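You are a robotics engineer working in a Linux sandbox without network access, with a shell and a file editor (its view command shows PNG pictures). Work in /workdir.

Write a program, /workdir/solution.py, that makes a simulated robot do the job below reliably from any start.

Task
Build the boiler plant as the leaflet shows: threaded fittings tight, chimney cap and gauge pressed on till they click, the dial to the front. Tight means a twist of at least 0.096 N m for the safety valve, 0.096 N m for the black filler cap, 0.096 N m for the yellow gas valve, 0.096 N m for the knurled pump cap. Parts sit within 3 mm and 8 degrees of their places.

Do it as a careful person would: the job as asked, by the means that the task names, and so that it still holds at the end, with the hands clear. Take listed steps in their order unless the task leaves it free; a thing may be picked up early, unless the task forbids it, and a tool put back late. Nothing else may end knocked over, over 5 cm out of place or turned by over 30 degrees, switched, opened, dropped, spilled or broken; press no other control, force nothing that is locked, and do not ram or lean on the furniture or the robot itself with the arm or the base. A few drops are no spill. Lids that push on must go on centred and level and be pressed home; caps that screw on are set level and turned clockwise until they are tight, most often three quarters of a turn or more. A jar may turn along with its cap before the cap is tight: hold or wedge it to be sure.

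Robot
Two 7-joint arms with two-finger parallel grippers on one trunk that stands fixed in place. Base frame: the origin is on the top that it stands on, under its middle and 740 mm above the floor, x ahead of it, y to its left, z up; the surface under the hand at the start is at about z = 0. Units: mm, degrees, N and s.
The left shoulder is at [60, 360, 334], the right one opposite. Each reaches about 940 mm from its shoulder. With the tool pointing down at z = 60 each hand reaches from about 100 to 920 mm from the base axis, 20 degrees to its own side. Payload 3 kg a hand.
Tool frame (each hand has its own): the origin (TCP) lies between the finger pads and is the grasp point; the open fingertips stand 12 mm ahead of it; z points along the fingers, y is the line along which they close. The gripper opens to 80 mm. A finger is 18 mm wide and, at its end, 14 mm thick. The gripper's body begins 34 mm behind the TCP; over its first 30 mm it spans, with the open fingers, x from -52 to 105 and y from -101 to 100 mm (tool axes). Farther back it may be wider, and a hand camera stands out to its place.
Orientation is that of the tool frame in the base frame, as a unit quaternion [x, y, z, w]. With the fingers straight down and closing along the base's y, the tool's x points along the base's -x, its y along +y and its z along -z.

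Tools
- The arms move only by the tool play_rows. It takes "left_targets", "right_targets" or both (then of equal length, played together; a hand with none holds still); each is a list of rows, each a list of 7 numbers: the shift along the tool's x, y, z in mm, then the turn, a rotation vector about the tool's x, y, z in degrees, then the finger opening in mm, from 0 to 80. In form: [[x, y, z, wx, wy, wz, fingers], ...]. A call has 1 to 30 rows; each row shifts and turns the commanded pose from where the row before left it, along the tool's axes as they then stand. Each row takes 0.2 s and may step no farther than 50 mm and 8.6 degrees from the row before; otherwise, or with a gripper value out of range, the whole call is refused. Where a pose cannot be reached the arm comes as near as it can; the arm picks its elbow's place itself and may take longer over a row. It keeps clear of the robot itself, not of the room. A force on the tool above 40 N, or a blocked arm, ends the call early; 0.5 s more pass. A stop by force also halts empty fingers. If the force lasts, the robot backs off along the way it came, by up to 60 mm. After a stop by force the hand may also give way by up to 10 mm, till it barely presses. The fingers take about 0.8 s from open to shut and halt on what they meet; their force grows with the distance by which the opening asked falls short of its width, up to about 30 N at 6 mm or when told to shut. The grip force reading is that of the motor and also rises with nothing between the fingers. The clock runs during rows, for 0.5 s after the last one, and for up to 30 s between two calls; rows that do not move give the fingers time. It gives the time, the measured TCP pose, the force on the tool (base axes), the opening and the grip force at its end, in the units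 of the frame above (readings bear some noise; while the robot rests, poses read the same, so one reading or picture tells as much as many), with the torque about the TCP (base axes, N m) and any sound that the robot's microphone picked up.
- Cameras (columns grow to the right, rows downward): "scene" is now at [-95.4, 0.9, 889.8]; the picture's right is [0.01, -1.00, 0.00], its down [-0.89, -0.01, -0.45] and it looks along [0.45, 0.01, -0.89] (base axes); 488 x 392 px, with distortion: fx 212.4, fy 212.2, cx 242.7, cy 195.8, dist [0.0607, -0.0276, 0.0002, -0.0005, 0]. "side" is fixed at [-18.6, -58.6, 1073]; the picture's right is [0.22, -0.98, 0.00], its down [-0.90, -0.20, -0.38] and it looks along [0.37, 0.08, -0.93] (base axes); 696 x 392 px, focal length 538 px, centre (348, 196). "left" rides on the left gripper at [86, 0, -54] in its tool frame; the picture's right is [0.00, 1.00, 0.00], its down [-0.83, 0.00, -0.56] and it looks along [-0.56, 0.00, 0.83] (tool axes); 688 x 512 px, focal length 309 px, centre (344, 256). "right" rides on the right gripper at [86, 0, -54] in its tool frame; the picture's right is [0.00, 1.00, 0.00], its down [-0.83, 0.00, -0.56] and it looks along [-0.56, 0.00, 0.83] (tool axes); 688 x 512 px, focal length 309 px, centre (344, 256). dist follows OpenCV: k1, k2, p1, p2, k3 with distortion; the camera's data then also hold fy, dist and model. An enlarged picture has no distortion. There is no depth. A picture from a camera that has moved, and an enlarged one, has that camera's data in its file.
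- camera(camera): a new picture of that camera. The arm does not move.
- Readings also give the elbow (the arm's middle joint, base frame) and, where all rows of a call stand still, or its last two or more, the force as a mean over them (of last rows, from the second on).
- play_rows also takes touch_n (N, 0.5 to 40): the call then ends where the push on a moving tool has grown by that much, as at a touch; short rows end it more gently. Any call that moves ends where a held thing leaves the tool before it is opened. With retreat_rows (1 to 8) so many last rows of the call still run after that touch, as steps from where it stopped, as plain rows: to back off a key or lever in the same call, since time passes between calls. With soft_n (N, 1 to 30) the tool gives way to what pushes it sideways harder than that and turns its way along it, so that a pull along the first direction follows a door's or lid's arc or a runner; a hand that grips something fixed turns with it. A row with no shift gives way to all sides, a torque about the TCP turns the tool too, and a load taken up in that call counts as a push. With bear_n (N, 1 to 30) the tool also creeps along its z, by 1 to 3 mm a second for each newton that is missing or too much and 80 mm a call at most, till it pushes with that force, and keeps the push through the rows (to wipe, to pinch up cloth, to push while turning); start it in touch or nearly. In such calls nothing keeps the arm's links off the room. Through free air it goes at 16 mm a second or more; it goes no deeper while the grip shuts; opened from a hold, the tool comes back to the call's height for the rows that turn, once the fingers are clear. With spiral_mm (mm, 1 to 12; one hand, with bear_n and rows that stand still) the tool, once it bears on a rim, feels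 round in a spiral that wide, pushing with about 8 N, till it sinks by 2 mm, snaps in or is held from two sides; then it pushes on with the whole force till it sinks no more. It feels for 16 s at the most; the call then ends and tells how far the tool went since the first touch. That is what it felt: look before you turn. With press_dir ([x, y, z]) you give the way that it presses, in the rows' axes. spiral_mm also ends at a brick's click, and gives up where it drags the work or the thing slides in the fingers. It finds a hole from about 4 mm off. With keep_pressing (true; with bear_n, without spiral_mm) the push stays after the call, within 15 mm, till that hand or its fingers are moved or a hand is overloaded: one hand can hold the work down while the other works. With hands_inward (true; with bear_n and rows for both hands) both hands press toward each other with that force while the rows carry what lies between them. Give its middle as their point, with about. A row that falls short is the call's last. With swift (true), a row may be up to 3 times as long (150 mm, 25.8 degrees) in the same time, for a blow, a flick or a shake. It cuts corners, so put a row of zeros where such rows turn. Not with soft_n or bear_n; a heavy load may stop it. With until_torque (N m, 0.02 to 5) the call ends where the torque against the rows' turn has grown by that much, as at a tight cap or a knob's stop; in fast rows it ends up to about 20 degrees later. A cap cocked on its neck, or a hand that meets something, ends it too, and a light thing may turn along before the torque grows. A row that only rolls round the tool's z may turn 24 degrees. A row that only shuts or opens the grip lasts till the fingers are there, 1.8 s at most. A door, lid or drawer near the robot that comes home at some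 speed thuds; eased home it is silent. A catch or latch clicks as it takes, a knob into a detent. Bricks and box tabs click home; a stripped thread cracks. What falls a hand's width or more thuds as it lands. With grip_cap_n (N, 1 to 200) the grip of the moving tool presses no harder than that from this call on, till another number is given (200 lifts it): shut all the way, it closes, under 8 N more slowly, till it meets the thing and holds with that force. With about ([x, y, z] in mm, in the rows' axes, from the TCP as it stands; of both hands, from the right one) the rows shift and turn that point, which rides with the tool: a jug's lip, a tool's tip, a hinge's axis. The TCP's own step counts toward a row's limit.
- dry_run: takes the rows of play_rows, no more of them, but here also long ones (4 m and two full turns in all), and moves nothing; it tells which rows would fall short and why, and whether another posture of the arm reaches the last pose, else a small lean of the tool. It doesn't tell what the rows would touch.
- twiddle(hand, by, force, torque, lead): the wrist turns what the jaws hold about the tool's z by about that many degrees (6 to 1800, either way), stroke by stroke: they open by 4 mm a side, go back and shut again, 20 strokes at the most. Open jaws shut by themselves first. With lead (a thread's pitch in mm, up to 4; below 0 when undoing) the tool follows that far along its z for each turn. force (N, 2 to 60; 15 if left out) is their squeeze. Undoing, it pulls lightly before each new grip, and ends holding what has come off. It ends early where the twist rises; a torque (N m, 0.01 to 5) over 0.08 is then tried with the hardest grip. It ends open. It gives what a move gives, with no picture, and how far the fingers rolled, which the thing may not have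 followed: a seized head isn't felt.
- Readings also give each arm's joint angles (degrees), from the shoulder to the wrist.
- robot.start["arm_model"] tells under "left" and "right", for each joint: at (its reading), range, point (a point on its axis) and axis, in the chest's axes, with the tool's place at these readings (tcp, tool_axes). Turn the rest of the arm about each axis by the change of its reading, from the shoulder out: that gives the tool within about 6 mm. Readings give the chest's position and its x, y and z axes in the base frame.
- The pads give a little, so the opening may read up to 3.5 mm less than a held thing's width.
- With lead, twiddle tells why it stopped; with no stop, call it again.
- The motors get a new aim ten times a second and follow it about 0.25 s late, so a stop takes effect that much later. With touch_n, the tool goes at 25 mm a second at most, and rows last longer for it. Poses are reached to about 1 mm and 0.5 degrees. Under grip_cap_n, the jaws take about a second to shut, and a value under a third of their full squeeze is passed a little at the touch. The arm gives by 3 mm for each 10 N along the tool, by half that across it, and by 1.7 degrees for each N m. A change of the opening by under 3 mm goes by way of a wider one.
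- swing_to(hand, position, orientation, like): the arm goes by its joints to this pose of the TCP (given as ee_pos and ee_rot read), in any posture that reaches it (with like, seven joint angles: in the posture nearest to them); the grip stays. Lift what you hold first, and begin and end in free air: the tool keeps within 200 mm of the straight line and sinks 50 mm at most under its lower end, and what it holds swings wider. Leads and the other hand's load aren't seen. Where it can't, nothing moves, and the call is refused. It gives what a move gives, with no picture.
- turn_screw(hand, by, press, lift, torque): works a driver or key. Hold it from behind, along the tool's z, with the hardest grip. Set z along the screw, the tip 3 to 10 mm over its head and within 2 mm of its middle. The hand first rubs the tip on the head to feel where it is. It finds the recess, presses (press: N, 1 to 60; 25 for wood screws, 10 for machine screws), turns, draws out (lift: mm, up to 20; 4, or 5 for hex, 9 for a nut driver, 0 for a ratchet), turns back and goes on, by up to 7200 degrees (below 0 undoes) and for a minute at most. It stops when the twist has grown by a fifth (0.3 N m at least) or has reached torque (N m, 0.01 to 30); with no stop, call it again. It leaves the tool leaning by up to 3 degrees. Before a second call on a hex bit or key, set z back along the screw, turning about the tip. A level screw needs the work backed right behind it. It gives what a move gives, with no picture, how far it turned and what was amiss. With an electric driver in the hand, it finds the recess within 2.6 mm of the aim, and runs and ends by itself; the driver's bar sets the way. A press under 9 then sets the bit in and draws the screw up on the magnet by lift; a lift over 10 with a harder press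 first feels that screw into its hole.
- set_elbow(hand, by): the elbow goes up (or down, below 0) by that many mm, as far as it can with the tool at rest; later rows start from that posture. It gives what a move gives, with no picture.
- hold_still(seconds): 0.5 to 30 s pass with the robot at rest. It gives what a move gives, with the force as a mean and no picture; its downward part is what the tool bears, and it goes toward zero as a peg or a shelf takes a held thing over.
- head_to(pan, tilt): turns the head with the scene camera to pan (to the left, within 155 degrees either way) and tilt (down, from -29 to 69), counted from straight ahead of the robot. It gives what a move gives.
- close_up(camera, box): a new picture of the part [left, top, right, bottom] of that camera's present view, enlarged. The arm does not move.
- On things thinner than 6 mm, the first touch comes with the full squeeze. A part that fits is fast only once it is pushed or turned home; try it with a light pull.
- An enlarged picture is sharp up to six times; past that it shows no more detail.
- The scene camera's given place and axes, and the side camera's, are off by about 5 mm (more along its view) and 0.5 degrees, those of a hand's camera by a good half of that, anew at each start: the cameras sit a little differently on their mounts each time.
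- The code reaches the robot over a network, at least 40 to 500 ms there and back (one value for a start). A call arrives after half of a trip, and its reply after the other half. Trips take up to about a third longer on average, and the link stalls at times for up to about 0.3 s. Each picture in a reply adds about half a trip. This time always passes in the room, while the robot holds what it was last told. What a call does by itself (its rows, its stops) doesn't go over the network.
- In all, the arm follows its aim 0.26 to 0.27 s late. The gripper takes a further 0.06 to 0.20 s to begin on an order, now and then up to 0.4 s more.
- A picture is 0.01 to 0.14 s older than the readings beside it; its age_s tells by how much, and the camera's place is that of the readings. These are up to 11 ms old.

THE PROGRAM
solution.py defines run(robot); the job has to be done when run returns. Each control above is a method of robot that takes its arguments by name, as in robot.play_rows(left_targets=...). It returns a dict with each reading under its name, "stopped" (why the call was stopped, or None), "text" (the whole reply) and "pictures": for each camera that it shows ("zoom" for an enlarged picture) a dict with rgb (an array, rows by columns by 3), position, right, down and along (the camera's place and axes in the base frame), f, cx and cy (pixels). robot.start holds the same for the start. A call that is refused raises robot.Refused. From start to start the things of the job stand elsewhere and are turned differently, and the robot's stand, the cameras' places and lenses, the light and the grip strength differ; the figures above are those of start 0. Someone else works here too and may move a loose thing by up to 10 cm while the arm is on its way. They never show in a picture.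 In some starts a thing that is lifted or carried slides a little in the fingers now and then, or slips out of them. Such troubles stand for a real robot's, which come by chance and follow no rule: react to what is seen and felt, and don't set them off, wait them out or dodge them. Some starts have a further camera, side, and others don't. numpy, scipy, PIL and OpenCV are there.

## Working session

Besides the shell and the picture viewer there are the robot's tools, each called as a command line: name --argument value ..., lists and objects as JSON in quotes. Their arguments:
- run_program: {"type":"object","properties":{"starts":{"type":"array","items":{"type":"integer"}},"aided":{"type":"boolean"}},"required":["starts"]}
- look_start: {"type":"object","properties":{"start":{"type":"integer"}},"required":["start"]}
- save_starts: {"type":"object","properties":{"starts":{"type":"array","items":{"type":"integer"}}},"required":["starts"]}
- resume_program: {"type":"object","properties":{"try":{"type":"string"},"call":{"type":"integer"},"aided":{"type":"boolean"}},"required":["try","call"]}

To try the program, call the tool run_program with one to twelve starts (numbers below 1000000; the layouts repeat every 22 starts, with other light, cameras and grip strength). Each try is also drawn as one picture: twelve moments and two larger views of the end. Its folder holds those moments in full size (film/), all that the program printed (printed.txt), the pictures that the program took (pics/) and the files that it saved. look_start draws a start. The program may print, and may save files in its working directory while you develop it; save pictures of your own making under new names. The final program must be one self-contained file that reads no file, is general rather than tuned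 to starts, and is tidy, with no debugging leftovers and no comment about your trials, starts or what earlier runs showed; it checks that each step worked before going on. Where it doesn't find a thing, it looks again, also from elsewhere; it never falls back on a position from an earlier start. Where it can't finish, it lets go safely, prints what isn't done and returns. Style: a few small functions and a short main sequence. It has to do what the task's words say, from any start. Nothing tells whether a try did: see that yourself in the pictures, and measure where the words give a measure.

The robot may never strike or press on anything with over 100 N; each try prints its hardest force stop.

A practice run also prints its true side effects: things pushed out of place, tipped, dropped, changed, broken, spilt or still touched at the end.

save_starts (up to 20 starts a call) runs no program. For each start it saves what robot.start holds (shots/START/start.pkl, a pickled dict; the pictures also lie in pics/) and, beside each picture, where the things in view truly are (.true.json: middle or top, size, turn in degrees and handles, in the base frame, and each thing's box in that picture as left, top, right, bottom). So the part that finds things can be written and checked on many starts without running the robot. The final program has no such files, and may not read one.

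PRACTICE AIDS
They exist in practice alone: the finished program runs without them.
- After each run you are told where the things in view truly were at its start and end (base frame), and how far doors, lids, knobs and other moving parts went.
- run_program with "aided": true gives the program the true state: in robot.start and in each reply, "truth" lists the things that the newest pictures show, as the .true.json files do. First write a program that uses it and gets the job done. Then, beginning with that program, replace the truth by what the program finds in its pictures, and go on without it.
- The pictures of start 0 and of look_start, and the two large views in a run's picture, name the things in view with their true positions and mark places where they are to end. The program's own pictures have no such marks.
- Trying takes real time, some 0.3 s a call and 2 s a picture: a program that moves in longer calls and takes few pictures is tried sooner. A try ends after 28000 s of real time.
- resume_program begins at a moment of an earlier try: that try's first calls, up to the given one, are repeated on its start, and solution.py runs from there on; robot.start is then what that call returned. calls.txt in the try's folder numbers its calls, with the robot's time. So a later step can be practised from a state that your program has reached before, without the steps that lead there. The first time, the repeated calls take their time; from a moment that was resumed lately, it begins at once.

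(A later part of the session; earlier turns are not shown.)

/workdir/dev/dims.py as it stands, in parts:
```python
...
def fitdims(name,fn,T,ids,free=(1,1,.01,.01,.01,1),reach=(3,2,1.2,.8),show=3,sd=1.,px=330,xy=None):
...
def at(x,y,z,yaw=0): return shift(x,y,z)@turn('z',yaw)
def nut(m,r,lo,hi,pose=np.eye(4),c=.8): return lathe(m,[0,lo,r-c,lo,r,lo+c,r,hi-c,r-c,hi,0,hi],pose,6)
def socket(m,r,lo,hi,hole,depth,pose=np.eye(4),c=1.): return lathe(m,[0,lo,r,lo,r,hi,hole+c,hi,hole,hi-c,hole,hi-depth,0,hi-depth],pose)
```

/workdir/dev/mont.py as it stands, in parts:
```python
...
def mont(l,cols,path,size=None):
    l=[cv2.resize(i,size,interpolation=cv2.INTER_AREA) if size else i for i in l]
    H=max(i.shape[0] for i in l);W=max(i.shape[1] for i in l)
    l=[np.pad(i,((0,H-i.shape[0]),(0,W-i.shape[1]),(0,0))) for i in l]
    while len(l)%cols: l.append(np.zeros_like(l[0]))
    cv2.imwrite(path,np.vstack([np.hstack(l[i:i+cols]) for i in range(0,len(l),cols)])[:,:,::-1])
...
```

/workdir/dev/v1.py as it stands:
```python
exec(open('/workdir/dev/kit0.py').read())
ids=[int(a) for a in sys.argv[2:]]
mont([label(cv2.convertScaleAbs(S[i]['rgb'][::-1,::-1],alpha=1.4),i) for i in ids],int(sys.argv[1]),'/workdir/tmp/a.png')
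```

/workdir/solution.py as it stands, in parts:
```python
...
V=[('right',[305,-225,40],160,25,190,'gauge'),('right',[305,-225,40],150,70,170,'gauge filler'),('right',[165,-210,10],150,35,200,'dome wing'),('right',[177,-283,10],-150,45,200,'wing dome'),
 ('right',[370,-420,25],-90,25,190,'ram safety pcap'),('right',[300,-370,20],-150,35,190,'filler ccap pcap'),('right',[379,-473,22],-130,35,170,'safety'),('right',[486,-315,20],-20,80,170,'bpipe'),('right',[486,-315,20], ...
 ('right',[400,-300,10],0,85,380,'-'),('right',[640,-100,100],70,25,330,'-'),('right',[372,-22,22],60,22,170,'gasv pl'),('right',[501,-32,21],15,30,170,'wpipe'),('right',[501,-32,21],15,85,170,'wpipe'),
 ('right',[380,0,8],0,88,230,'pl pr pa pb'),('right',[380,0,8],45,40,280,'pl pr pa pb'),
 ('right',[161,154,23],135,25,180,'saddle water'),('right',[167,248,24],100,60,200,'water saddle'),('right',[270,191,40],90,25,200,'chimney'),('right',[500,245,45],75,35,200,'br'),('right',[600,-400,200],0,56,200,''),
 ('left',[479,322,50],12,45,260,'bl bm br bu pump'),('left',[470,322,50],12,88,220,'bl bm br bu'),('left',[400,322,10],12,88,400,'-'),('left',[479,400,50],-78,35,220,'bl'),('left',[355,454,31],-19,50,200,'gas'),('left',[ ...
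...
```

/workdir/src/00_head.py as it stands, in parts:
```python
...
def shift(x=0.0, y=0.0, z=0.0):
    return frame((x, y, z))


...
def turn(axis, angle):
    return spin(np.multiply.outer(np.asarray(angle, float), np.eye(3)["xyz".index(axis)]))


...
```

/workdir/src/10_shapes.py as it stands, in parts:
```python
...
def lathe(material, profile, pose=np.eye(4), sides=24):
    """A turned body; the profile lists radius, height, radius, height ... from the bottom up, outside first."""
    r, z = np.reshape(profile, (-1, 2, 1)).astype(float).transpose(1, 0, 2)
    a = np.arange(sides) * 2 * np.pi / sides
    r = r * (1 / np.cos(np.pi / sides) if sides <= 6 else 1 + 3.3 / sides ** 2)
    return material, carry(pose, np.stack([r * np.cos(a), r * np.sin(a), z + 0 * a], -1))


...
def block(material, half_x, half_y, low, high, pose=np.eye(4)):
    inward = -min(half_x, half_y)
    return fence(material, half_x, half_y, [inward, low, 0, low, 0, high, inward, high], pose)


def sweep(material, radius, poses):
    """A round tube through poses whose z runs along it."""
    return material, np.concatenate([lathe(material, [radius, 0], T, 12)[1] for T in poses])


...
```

View /workdir/tmp/a.png

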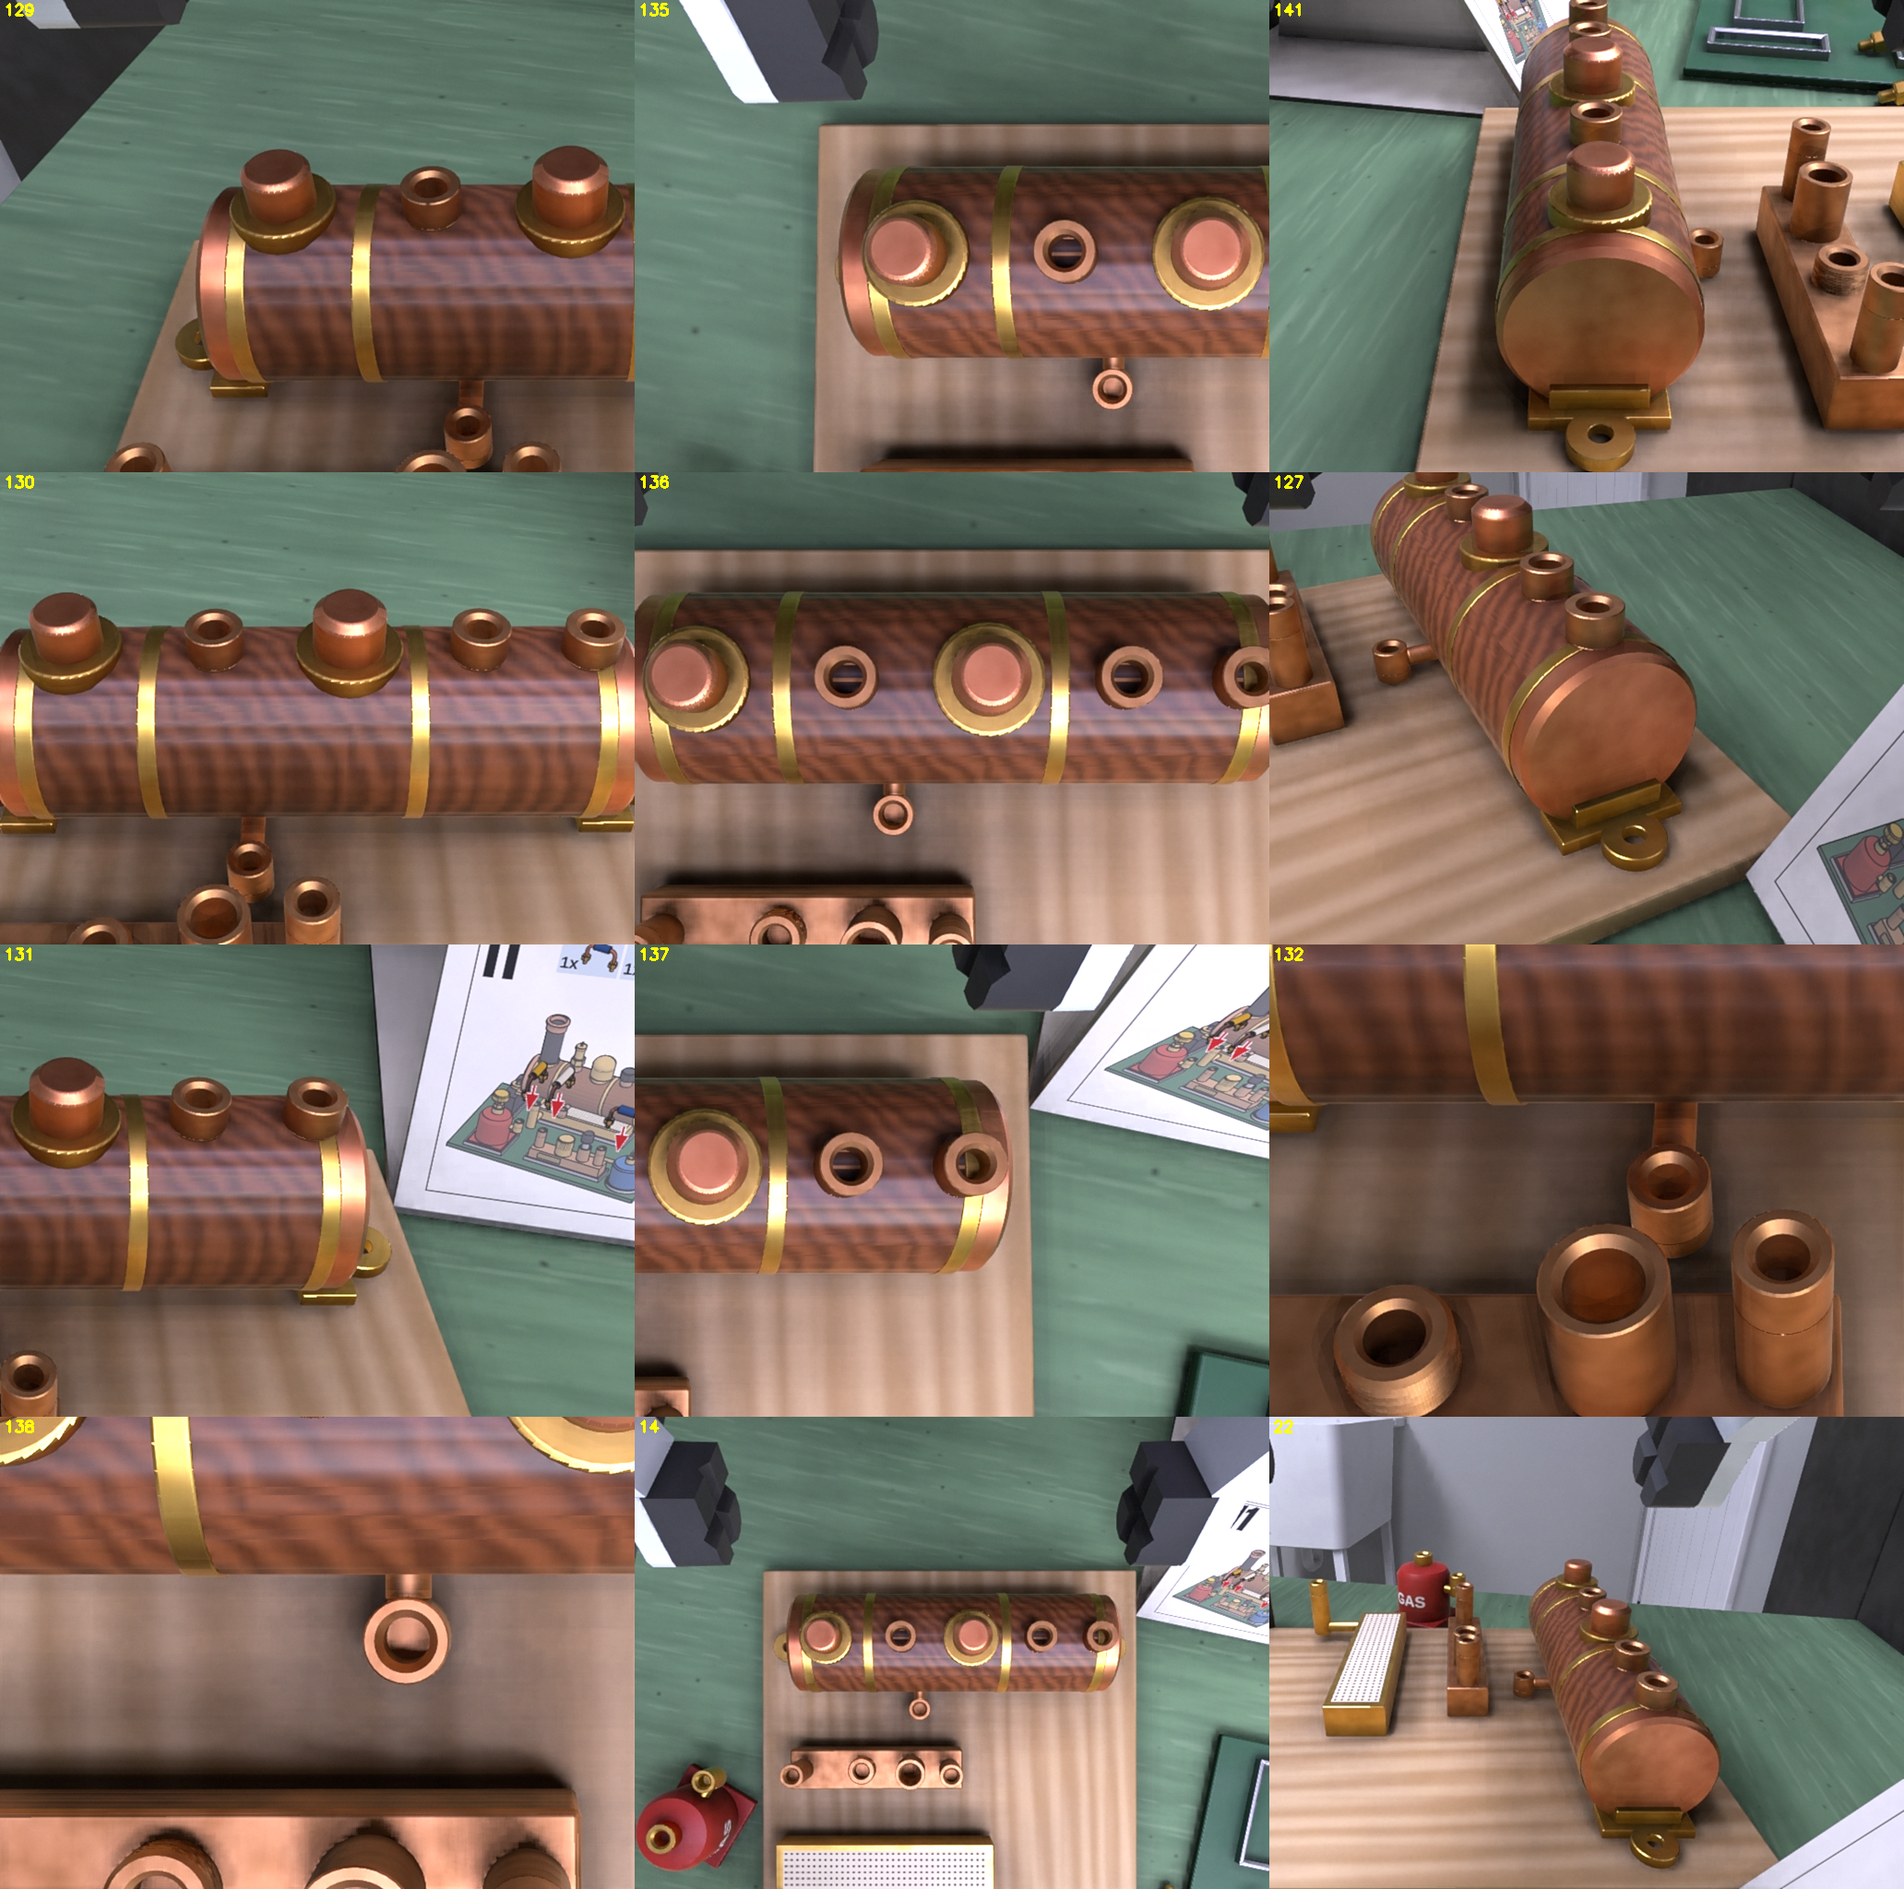

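```bash
cd /workdir; cat > dev/d3.py <<'E'
exec(open('/workdir/dev/dims.py').read())
def boiler(V):
    A=shift(z=V('zc',28))@turn('y',90); R=V('R',26); L=V('L',92); e=V('e',85)
    P=[rod(LAGGING,R,-e,e,A,36)]
    for s in(1,-1):
        B=shift(z=V('zc'))@turn('y',90*s)
        P+=[lathe(COPPER,[0,e,V('Rc',26),e,V('Rc'),V('L1',89.5),V('Re',23.5),L,0,L],B,36),
            block(BRASS,V('fa',9),V('fb',20),0,V('fh',4),shift(s*V('fx',86))),
            lathe(BRASS,[V('hr',3.5),0,V('lr',9.5),0,V('lr'),V('lh',4),V('hr'),V('lh'),V('hr'),0],shift(s*V('lx',102)))]
    for n,x in(('b0',-82),('b1',-49),('b2',31),('b3',82)): P.append(rod(BRASS,V('Rb',26.6),V(n,x)-V('bw',2.5),V(n,x)+V('bw'),A,36))
    for n,x,r in(('c',-70,13),('d',11,14)):
        T=shift(V(n+'x',x)); rs=V(n+'r',8.5); top=V(n+'t',73)
        P+=[rod(BRASS,V(n+'R',r),48,V(n+'h',60),T),lathe(COPPER,[rs,58,rs,top-V('sc',2),rs-V('sc'),top,0,top],T)]
    for n,x in(('s',-30),('f',47),('g',77)): P.append(lathe(COPPER,[V('br',7.5),50,V('br'),V(n+'t',63),V(n+'c',5.2),V(n+'t'),V(n+'i',4.2),V(n+'t')-1,V(n+'i'),54,0,54],shift(V(n+'X',x))))
    T=shift(V('ux',-20),V('uy',-42))
    P+=[socket(COPPER,V('ur',6.3),V('u0',2),V('ut',14),V('uh',3.6),7,T),rod(COPPER,V('pr',3.5),10,37,shift(V('ux'),0,V('pz',8))@turn('x',90),12)]
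    return P
T=at(479,322,10,-78)@shift(0,11,0)
o,T=fitdims('boiler',boiler,T,[129,141,127,136,131,22,135,130,137,132,138,14,27,49],free=(1,1,.001,.001,.001,.3),reach=(3,3,3,2,1.5,1,.8),show=6,px=680,sd=2)
mont(o,3,'/workdir/tmp/a.png')
E
python3 dev/d3.py
```

```text
boiler support 0.30 [487.73 323.19  10.  ] yaw -78.0 tilt 0.0 off 0.59 zc=28.41 R=28.43 L=90.01 e=81.71 Rc=27.95 L1=88.00 Re=26.01 fa=8.08 fb=19.76 fh=5.10 fx=88.25 hr=3.32 lr=9.49 lh=4.24 lx=102.04 Rb=28.74 b0=-79.06 bw=2.48 b1=-45.95 b2=28.06 b3=79.14 cx=-68.07 cr=9.00 ct=72.16 cR=13.96 ch=59.06 sc=2.29 dx=8.97 dr=9.93 dt=72.56 dR=14.05 dh=58.72 br=7.84 st=65.45 si=3.71 sX=-28.02 ft=65.73 fc=5.49 fi=5.25 fX=44.97 gt=65.05 gc=3.91 gi=3.82 gX=76.00 ux=-19.03 uy=-39.22 ur=6.31 u0=0.88 ut=12.71 uh=4.73 pr=3.48 pz=7.67
```

View /workdir/tmp/a.png

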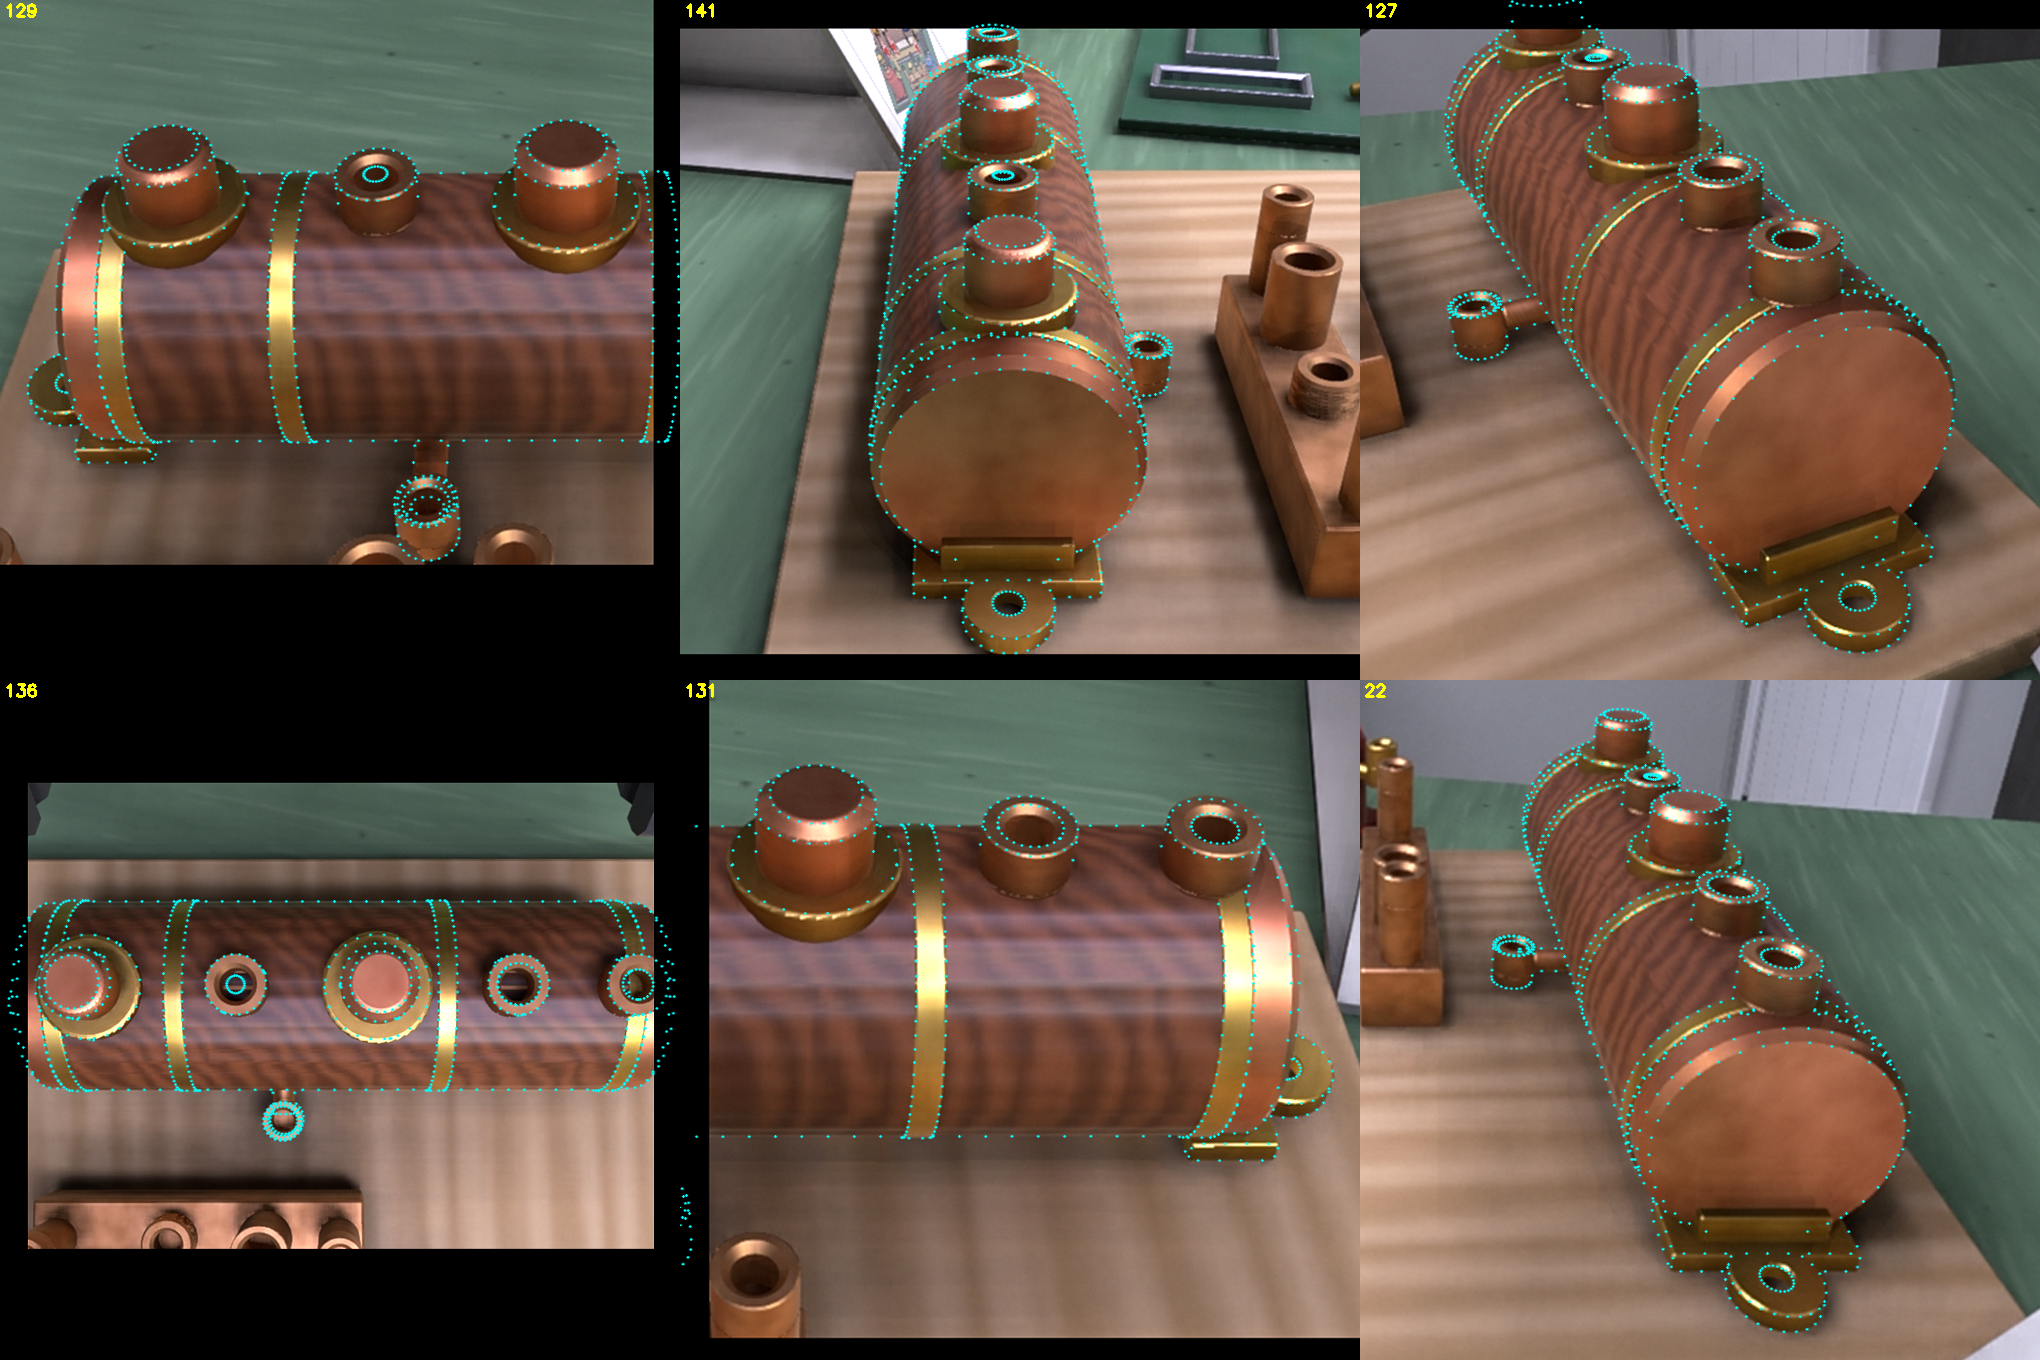

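```bash
cd /workdir; cat > dev/d3.py <<'E'
exec(open('/workdir/dev/dims.py').read())
def boiler(V):
    A=shift(z=V('zc',28.4))@turn('y',90); R=V('R',28.4); L=V('L',90); e=V('e',81.6)
    P=[rod(LAGGING,R,-e,e,A,36)]
    for s in(1,-1):
        B=shift(z=V('zc'))@turn('y',90*s)
        P+=[lathe(COPPER,[0,e,V('Rc',28),e,V('Rc'),V('L1',88),V('Re',26),L,0,L],B,36),
            block(BRASS,V('fa',8),V('fb',20),0,V('fh',4),shift(s*V('fx',88))),block(BRASS,V('ga',4),V('gb',14),0,V('gh',10),shift(s*V('gx',88))),
            lathe(BRASS,[V('hr',3.5),0,V('lr',9.5),0,V('lr'),V('lh',4),V('hr'),V('lh'),V('hr'),0],shift(s*V('lx',102)))]
    for n,x in(('b0',-79),('b1',-46),('b2',28),('b3',79)): P.append(rod(BRASS,V('Rb',28.8),V(n,x)-V('bw',2.5),V(n,x)+V('bw'),A,36))
    for n,x,r in(('c',-68,9),('d',9,10)):
        T=shift(V(n+'x',x)); rs=V(n+'r',r); top=V(n+'t',72.5)
        P+=[rod(BRASS,V(n+'R',14),48,V(n+'h',59),T),lathe(COPPER,[rs,58,rs,top-V('ch2',2),rs-V('ch2'),top,0,top],T)]
    for n,x in(('s',-28),('f',45),('G',76)): P.append(lathe(COPPER,[V('br',8),50,V('br'),V(n+'t',65.5),V(n+'c',5.5),V(n+'t'),V(n+'i',4.3),V(n+'t')-1.2,V(n+'i'),54,0,54],shift(V(n+'X',x))))
    T=shift(V('ux',-19),V('uy',-39))
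    P+=[socket(COPPER,V('ur',6.3),V('u0',1),V('ut',14),V('uh',3.6),7,T),rod(COPPER,V('pr',3.5),10,37,shift(V('ux'),0,V('pz',8))@turn('x',90),12)]
    return P
T=at(487.73,323.19,10,-78)
o,T=fitdims('boiler',boiler,T,[132,138,137,129,141,127,136,131,22,135,130,14,27,49],free=(1,1,.001,.001,.001,.3),reach=(1.5,1,1,.8,.6),show=3,px=680,sd=1)
mont(o,3,'/workdir/tmp/b.png')
E
python3 dev/d3.py; python3 dev/v1.py 4 15 18 23 28 133 147 16 19 24 146 20 25 30 143 145 149 5 9 108 110
```

```text
boiler support 0.28 [487.74 323.19  10.  ] yaw -78.0 tilt 0.0 off 0.59 zc=28.37 R=28.45 L=90.01 e=81.75 Rc=27.96 L1=88.00 Re=26.03 fa=8.05 fb=19.85 fh=4.00 fx=88.27 ga=4.20 gb=14.01 gh=11.35 gx=88.20 hr=3.32 lr=9.50 lh=4.20 lx=102.05 Rb=28.74 b0=-79.08 bw=2.50 b1=-45.99 b2=28.04 b3=79.13 cx=-68.08 cr=8.99 ct=72.15 cR=13.97 ch=59.06 ch2=2.27 dx=8.94 dr=9.94 dt=72.47 dR=13.96 dh=58.67 br=7.78 st=65.60 sc=5.47 si=4.29 sX=-28.02 ft=65.69 fc=5.50 fi=4.26 fX=44.94 Gt=65.78 Gc=5.10 Gi=3.84 GX=75.95 ux=-19.00 uy=-39.11 ur=6.30 u0=0.80 ut=13.58 uh=3.55 pr=3.47 pz=7.68
```

View /workdir/tmp/a.png

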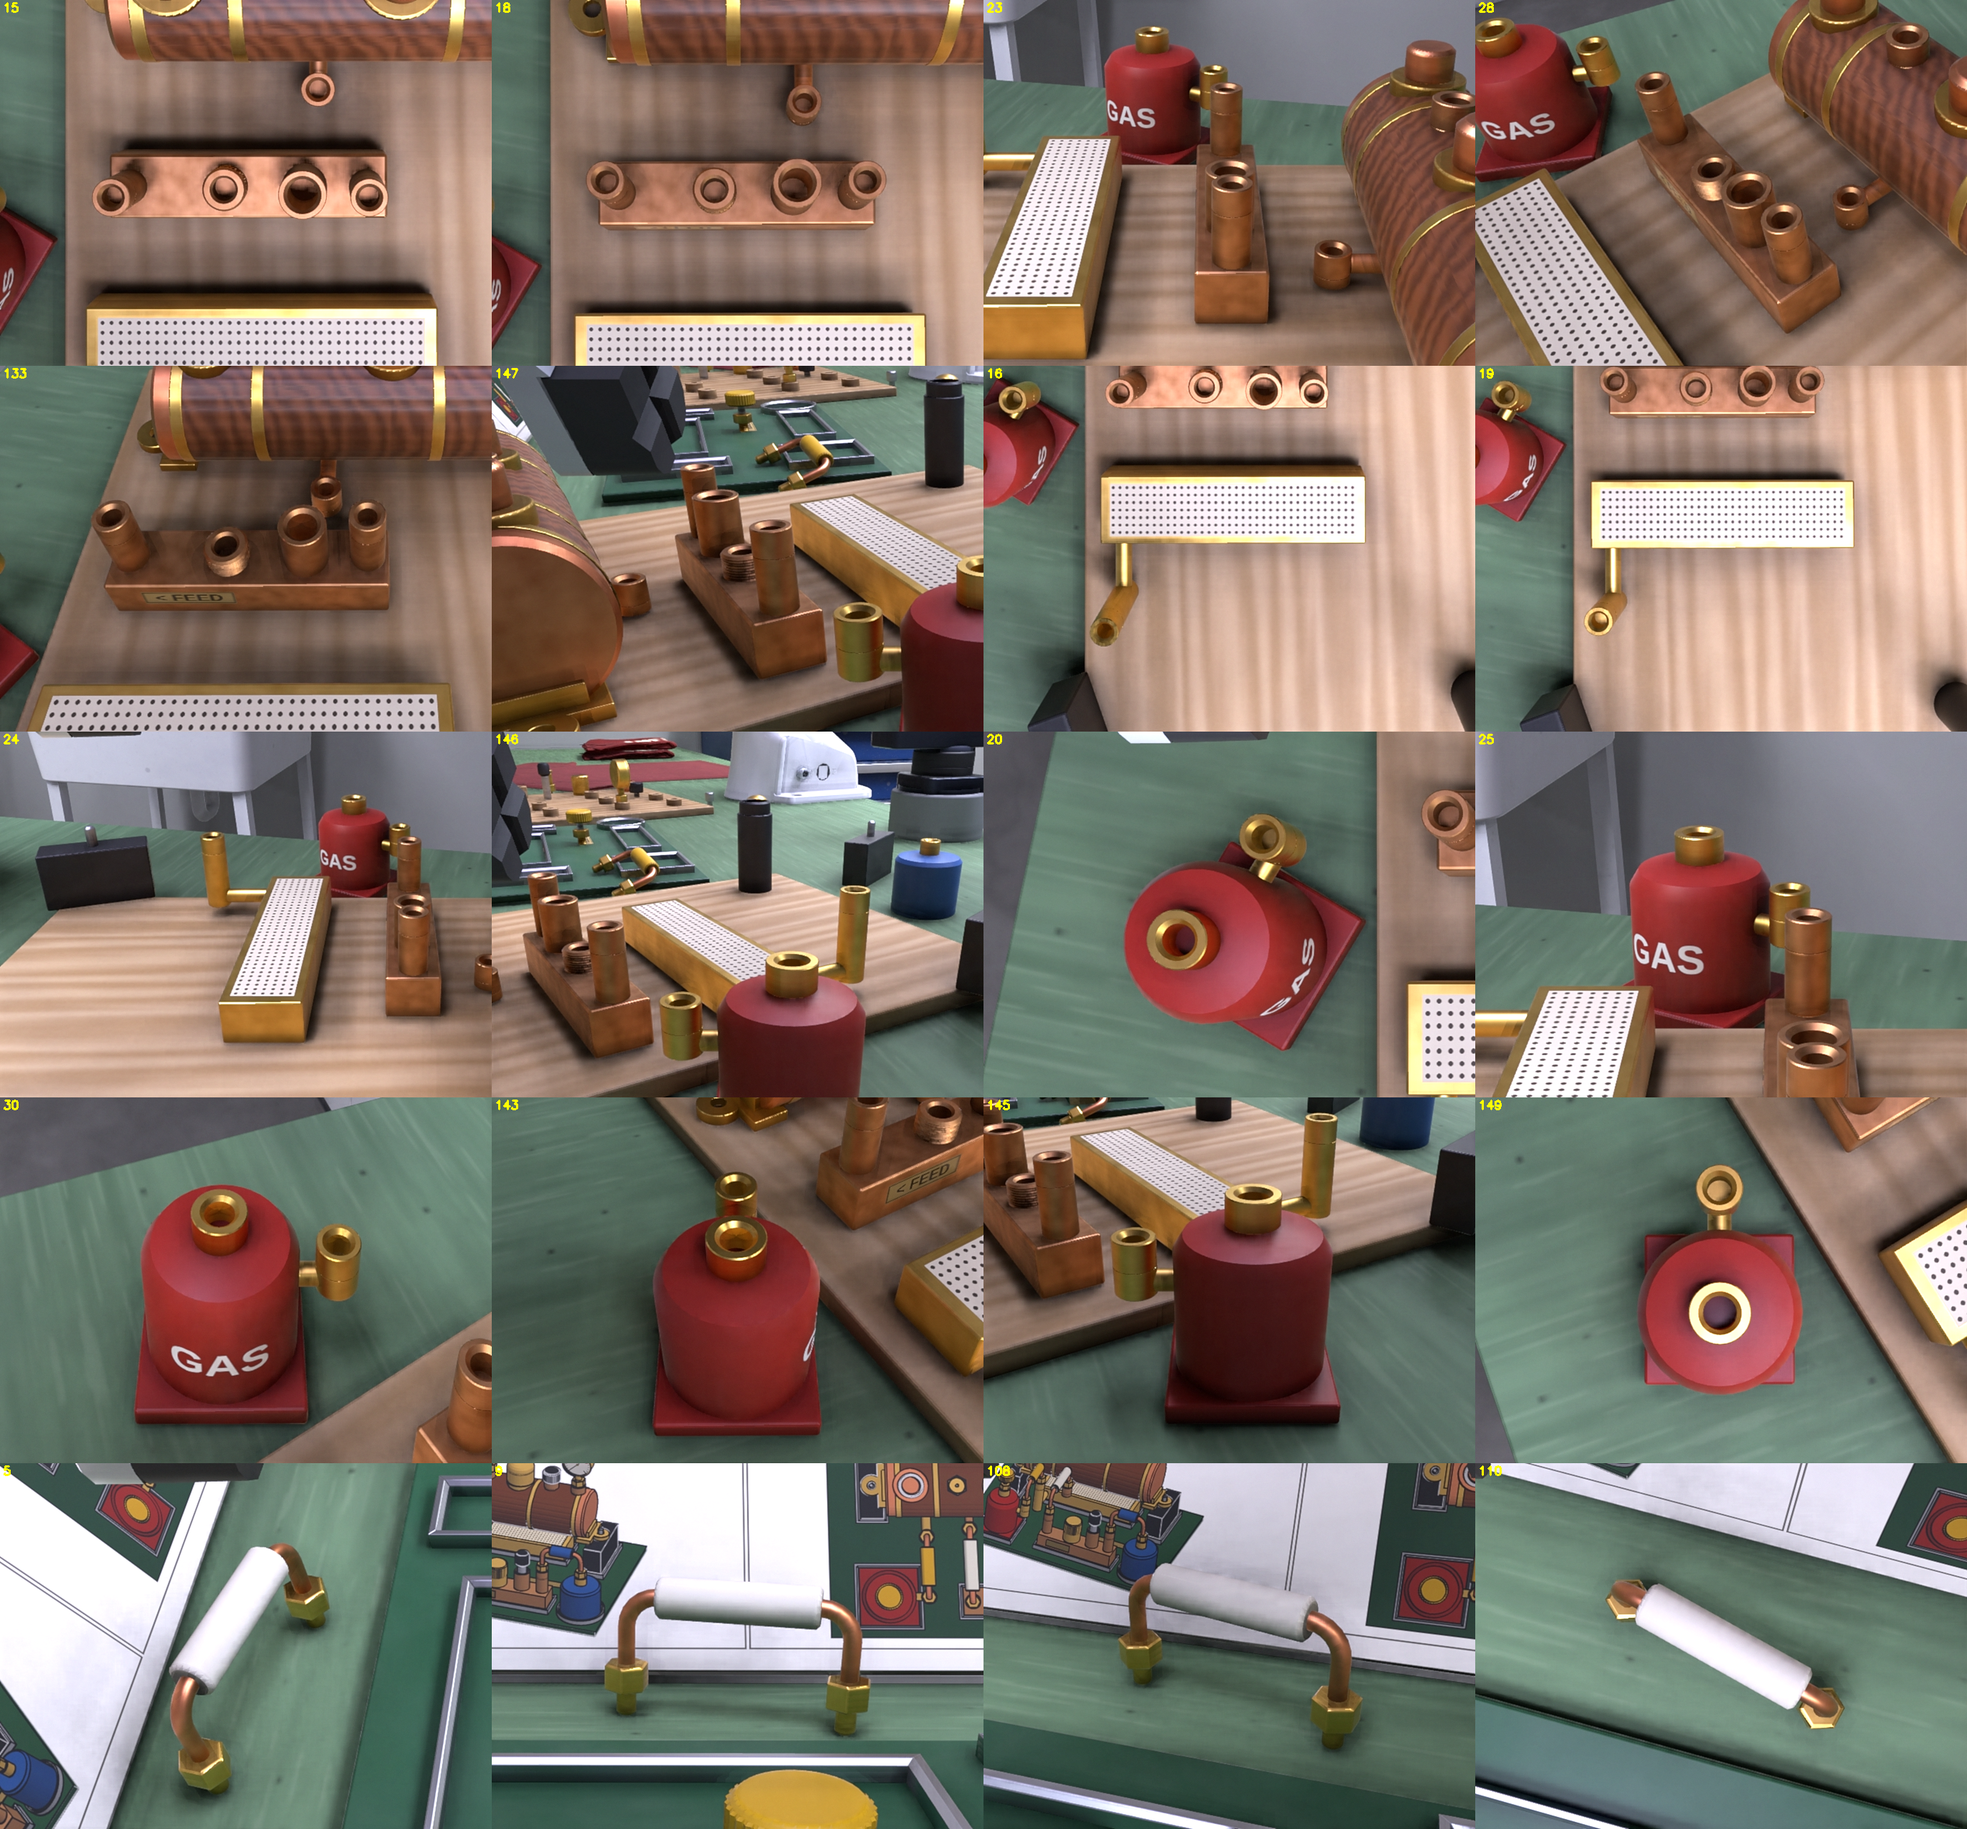

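View /workdir/tmp/b.png

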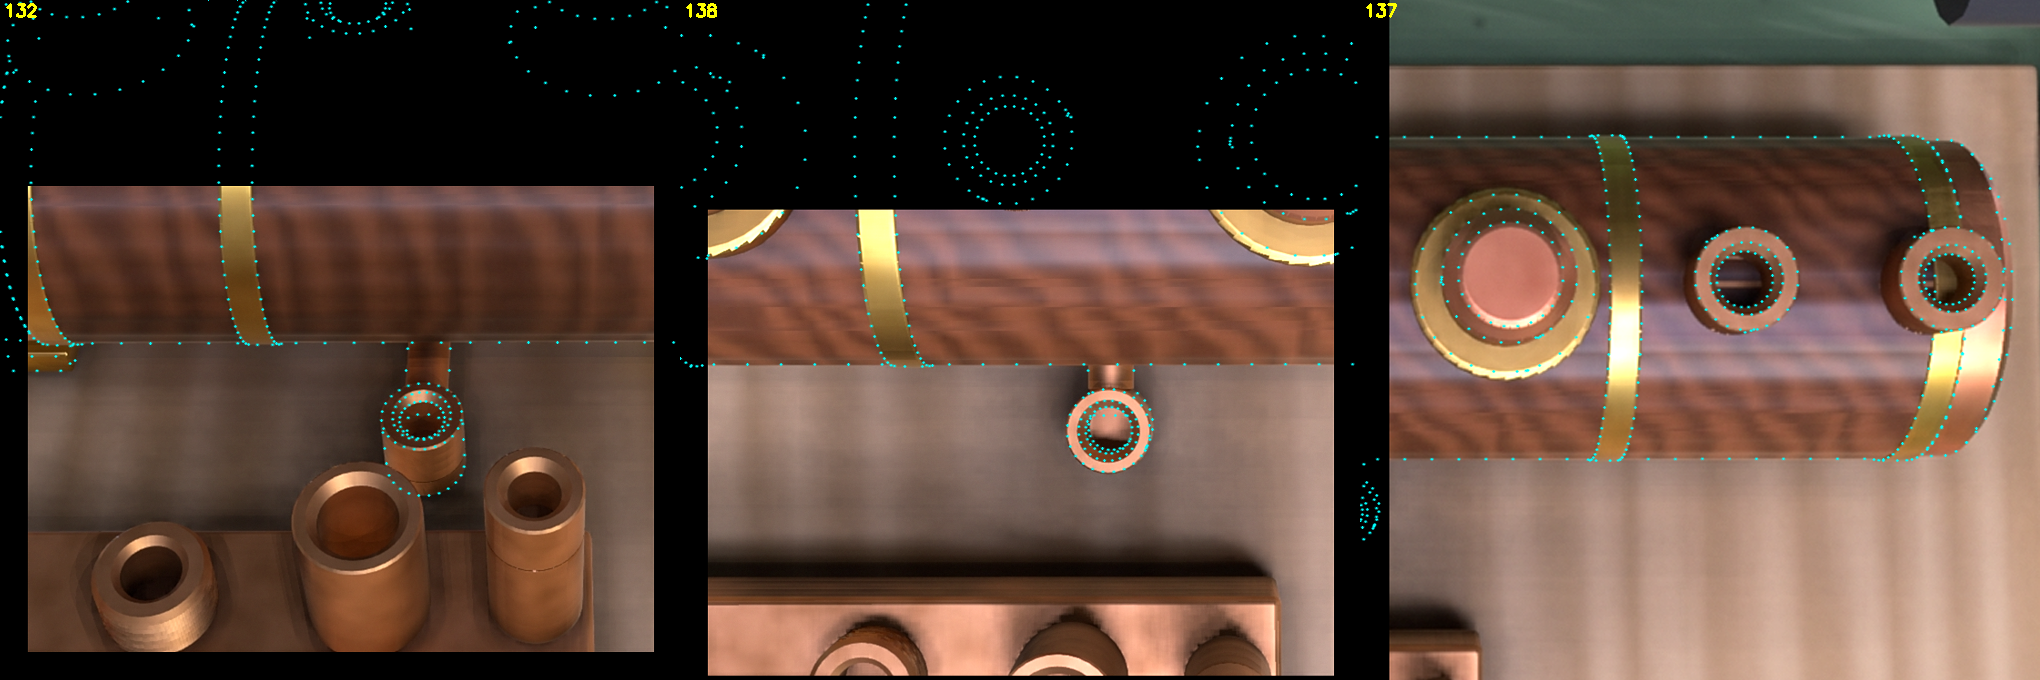

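```bash
cd /workdir; cat > dev/d4.py <<'E'
exec(open('/workdir/dev/dims.py').read())
L=[]
def F(*a,n=3,**k): o,T=fitdims(*a,show=n,px=500,**k); L.extend(o); return T
fr=(1,1,.001,.001,.001,.5)
def sock(V,n,m,r,lo,hi,hole,depth,T): return socket(m,V(n+'r',r),lo,V(n+'t',hi),V(n+'h',hole),depth,T,1.2)
F('pump',lambda V:[block(COPPER,V('a',52),V('b',12),0,V('h',20)),sock(V,'l',COPPER,6.3,19,48,3.5,8,shift(V('lx',-44))),sock(V,'r',COPPER,6.3,19,48,3.5,8,shift(V('rx',44))),
   sock(V,'v',COPPER,7.5,19,30,4,8,shift(V('vx',-8))),sock(V,'m',COPPER,8,19,42,5.5,20,shift(V('mx',21)))],at(405,352,10,-78),[133,147,132,15,18,23,28,48,146,141],free=fr,reach=(3,3,2,1.5,1,.7),sd=2,n=4)
F('burner',lambda V:[block(BRASS,V('a',66),V('b',17),0,V('h',18)),block(WHITE,V('wa',62),V('wb',13),10,V('h')+.2),socket(BRASS,V('r',6.3),V('lo',6),V('t',48),3.5,8,shift(V('x',-56),V('y',-47)),1.2),
   rod(BRASS,V('pr',3.5),10,44,shift(V('x'),0,V('pz',11))@turn('x',90),12)],at(328,331,10,-78)@shift(0,18),[146,24,19,145,16,47,106],free=fr,reach=(3,3,2,1.5,1,.7),sd=2,n=4)
F('gas',lambda V:[block(RED,V('a',25),V('a'),0,V('h',6)),lathe(RED,[V('R',22),5,V('R'),V('k',46),V('r',19),V('k2',50),7,V('k3',53)]),sock(V,'b',BRASS,7.7,50,61,4.3,8,np.eye(4)),socket(BRASS,6.3,V('lo',28),V('t',48),3.5,8,shift(V('x',34.5)),1.2),
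   rod(BRASS,V('pr',3.5),20,32,shift(0,0,V('pz',34))@turn('y',90),12)],at(355,454,0,-19)@shift(-8),[30,145,143,149,20,25,146,147],free=fr,reach=(3,3,2,1.5,1,.7),sd=2,n=4)
def pipe(V,m=WHITE,span=32,sl=22):
    s=V('s',span); zc=V('zc',36); b=V('b',8)
    P=[rod(m,V('R',6),-V('sl',sl),V('sl'),shift(z=zc)@turn('y',90))]
    for k in (0,180):
        K=turn('z',k); T=K@shift(s)
        P+=[lathe(BRASS,[0,0,V('r0',2.2),0,V('rt',3),1,V('rt'),8],T,16),nut(BRASS,V('rn',5.5),V('n0',7),V('n1',16),T@turn('z',V('ny',0)*10)),
            sweep(COPPER,V('r',3),[K@shift(s,0,14)]+[K@shift(s-b,0,zc-b)@turn('y',-a)@shift(b) for a in (0,22.5,45,67.5,90)]+[K@shift(V('sl')-1,0,zc)@turn('y',-90)])]
    return P
F('white',pipe,at(501,-32,0,-104),[9,108,5,110,114,119],free=fr,reach=(3,2,1.5,1,.7),sd=2,n=4)
mont(L,4,'/workdir/tmp/a.png')
E
python3 dev/d4.py
```

```text
pump support 0.36 [405.05 351.5   10.  ] yaw -78.0 tilt 0.0 off 0.56 a=51.71 b=11.80 h=19.05 lx=-44.06 lr=6.32 lt=47.47 lh=3.44 rx=44.02 rr=6.34 rt=47.59 rh=3.47 vx=-8.04 vr=7.21 vt=28.66 vh=4.01 mx=21.00 mr=8.40 mt=41.52 mh=5.34
burner support 0.36 [345.53 333.64  10.  ] yaw -77.9 tilt 0.0 off 0.47 a=65.32 b=16.73 h=19.69 wa=61.13 wb=13.23 r=6.33 lo=6.95 t=47.67 x=-56.12 y=-46.23 pr=3.92 pz=11.79
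gas support 0.44 [348.38 456.15  -0.  ] yaw -19.0 tilt 0.0 off 0.26 a=24.82 h=6.07 R=22.99 k=43.28 r=20.03 k2=48.45 k3=53.00 br=7.86 bt=60.56 bh=4.32 lo=29.67 t=47.48 x=34.08 pr=3.11 pz=33.16
white support 0.33 [500.96 -32.57  -0.  ] yaw -104.2 tilt 0.0 off 0.52 s=32.01 zc=36.00 b=8.91 R=5.93 sl=22.29 r0=1.73 rt=2.85 rn=5.69 n0=7.65 n1=15.99 ny=-2.81 r=2.46
```

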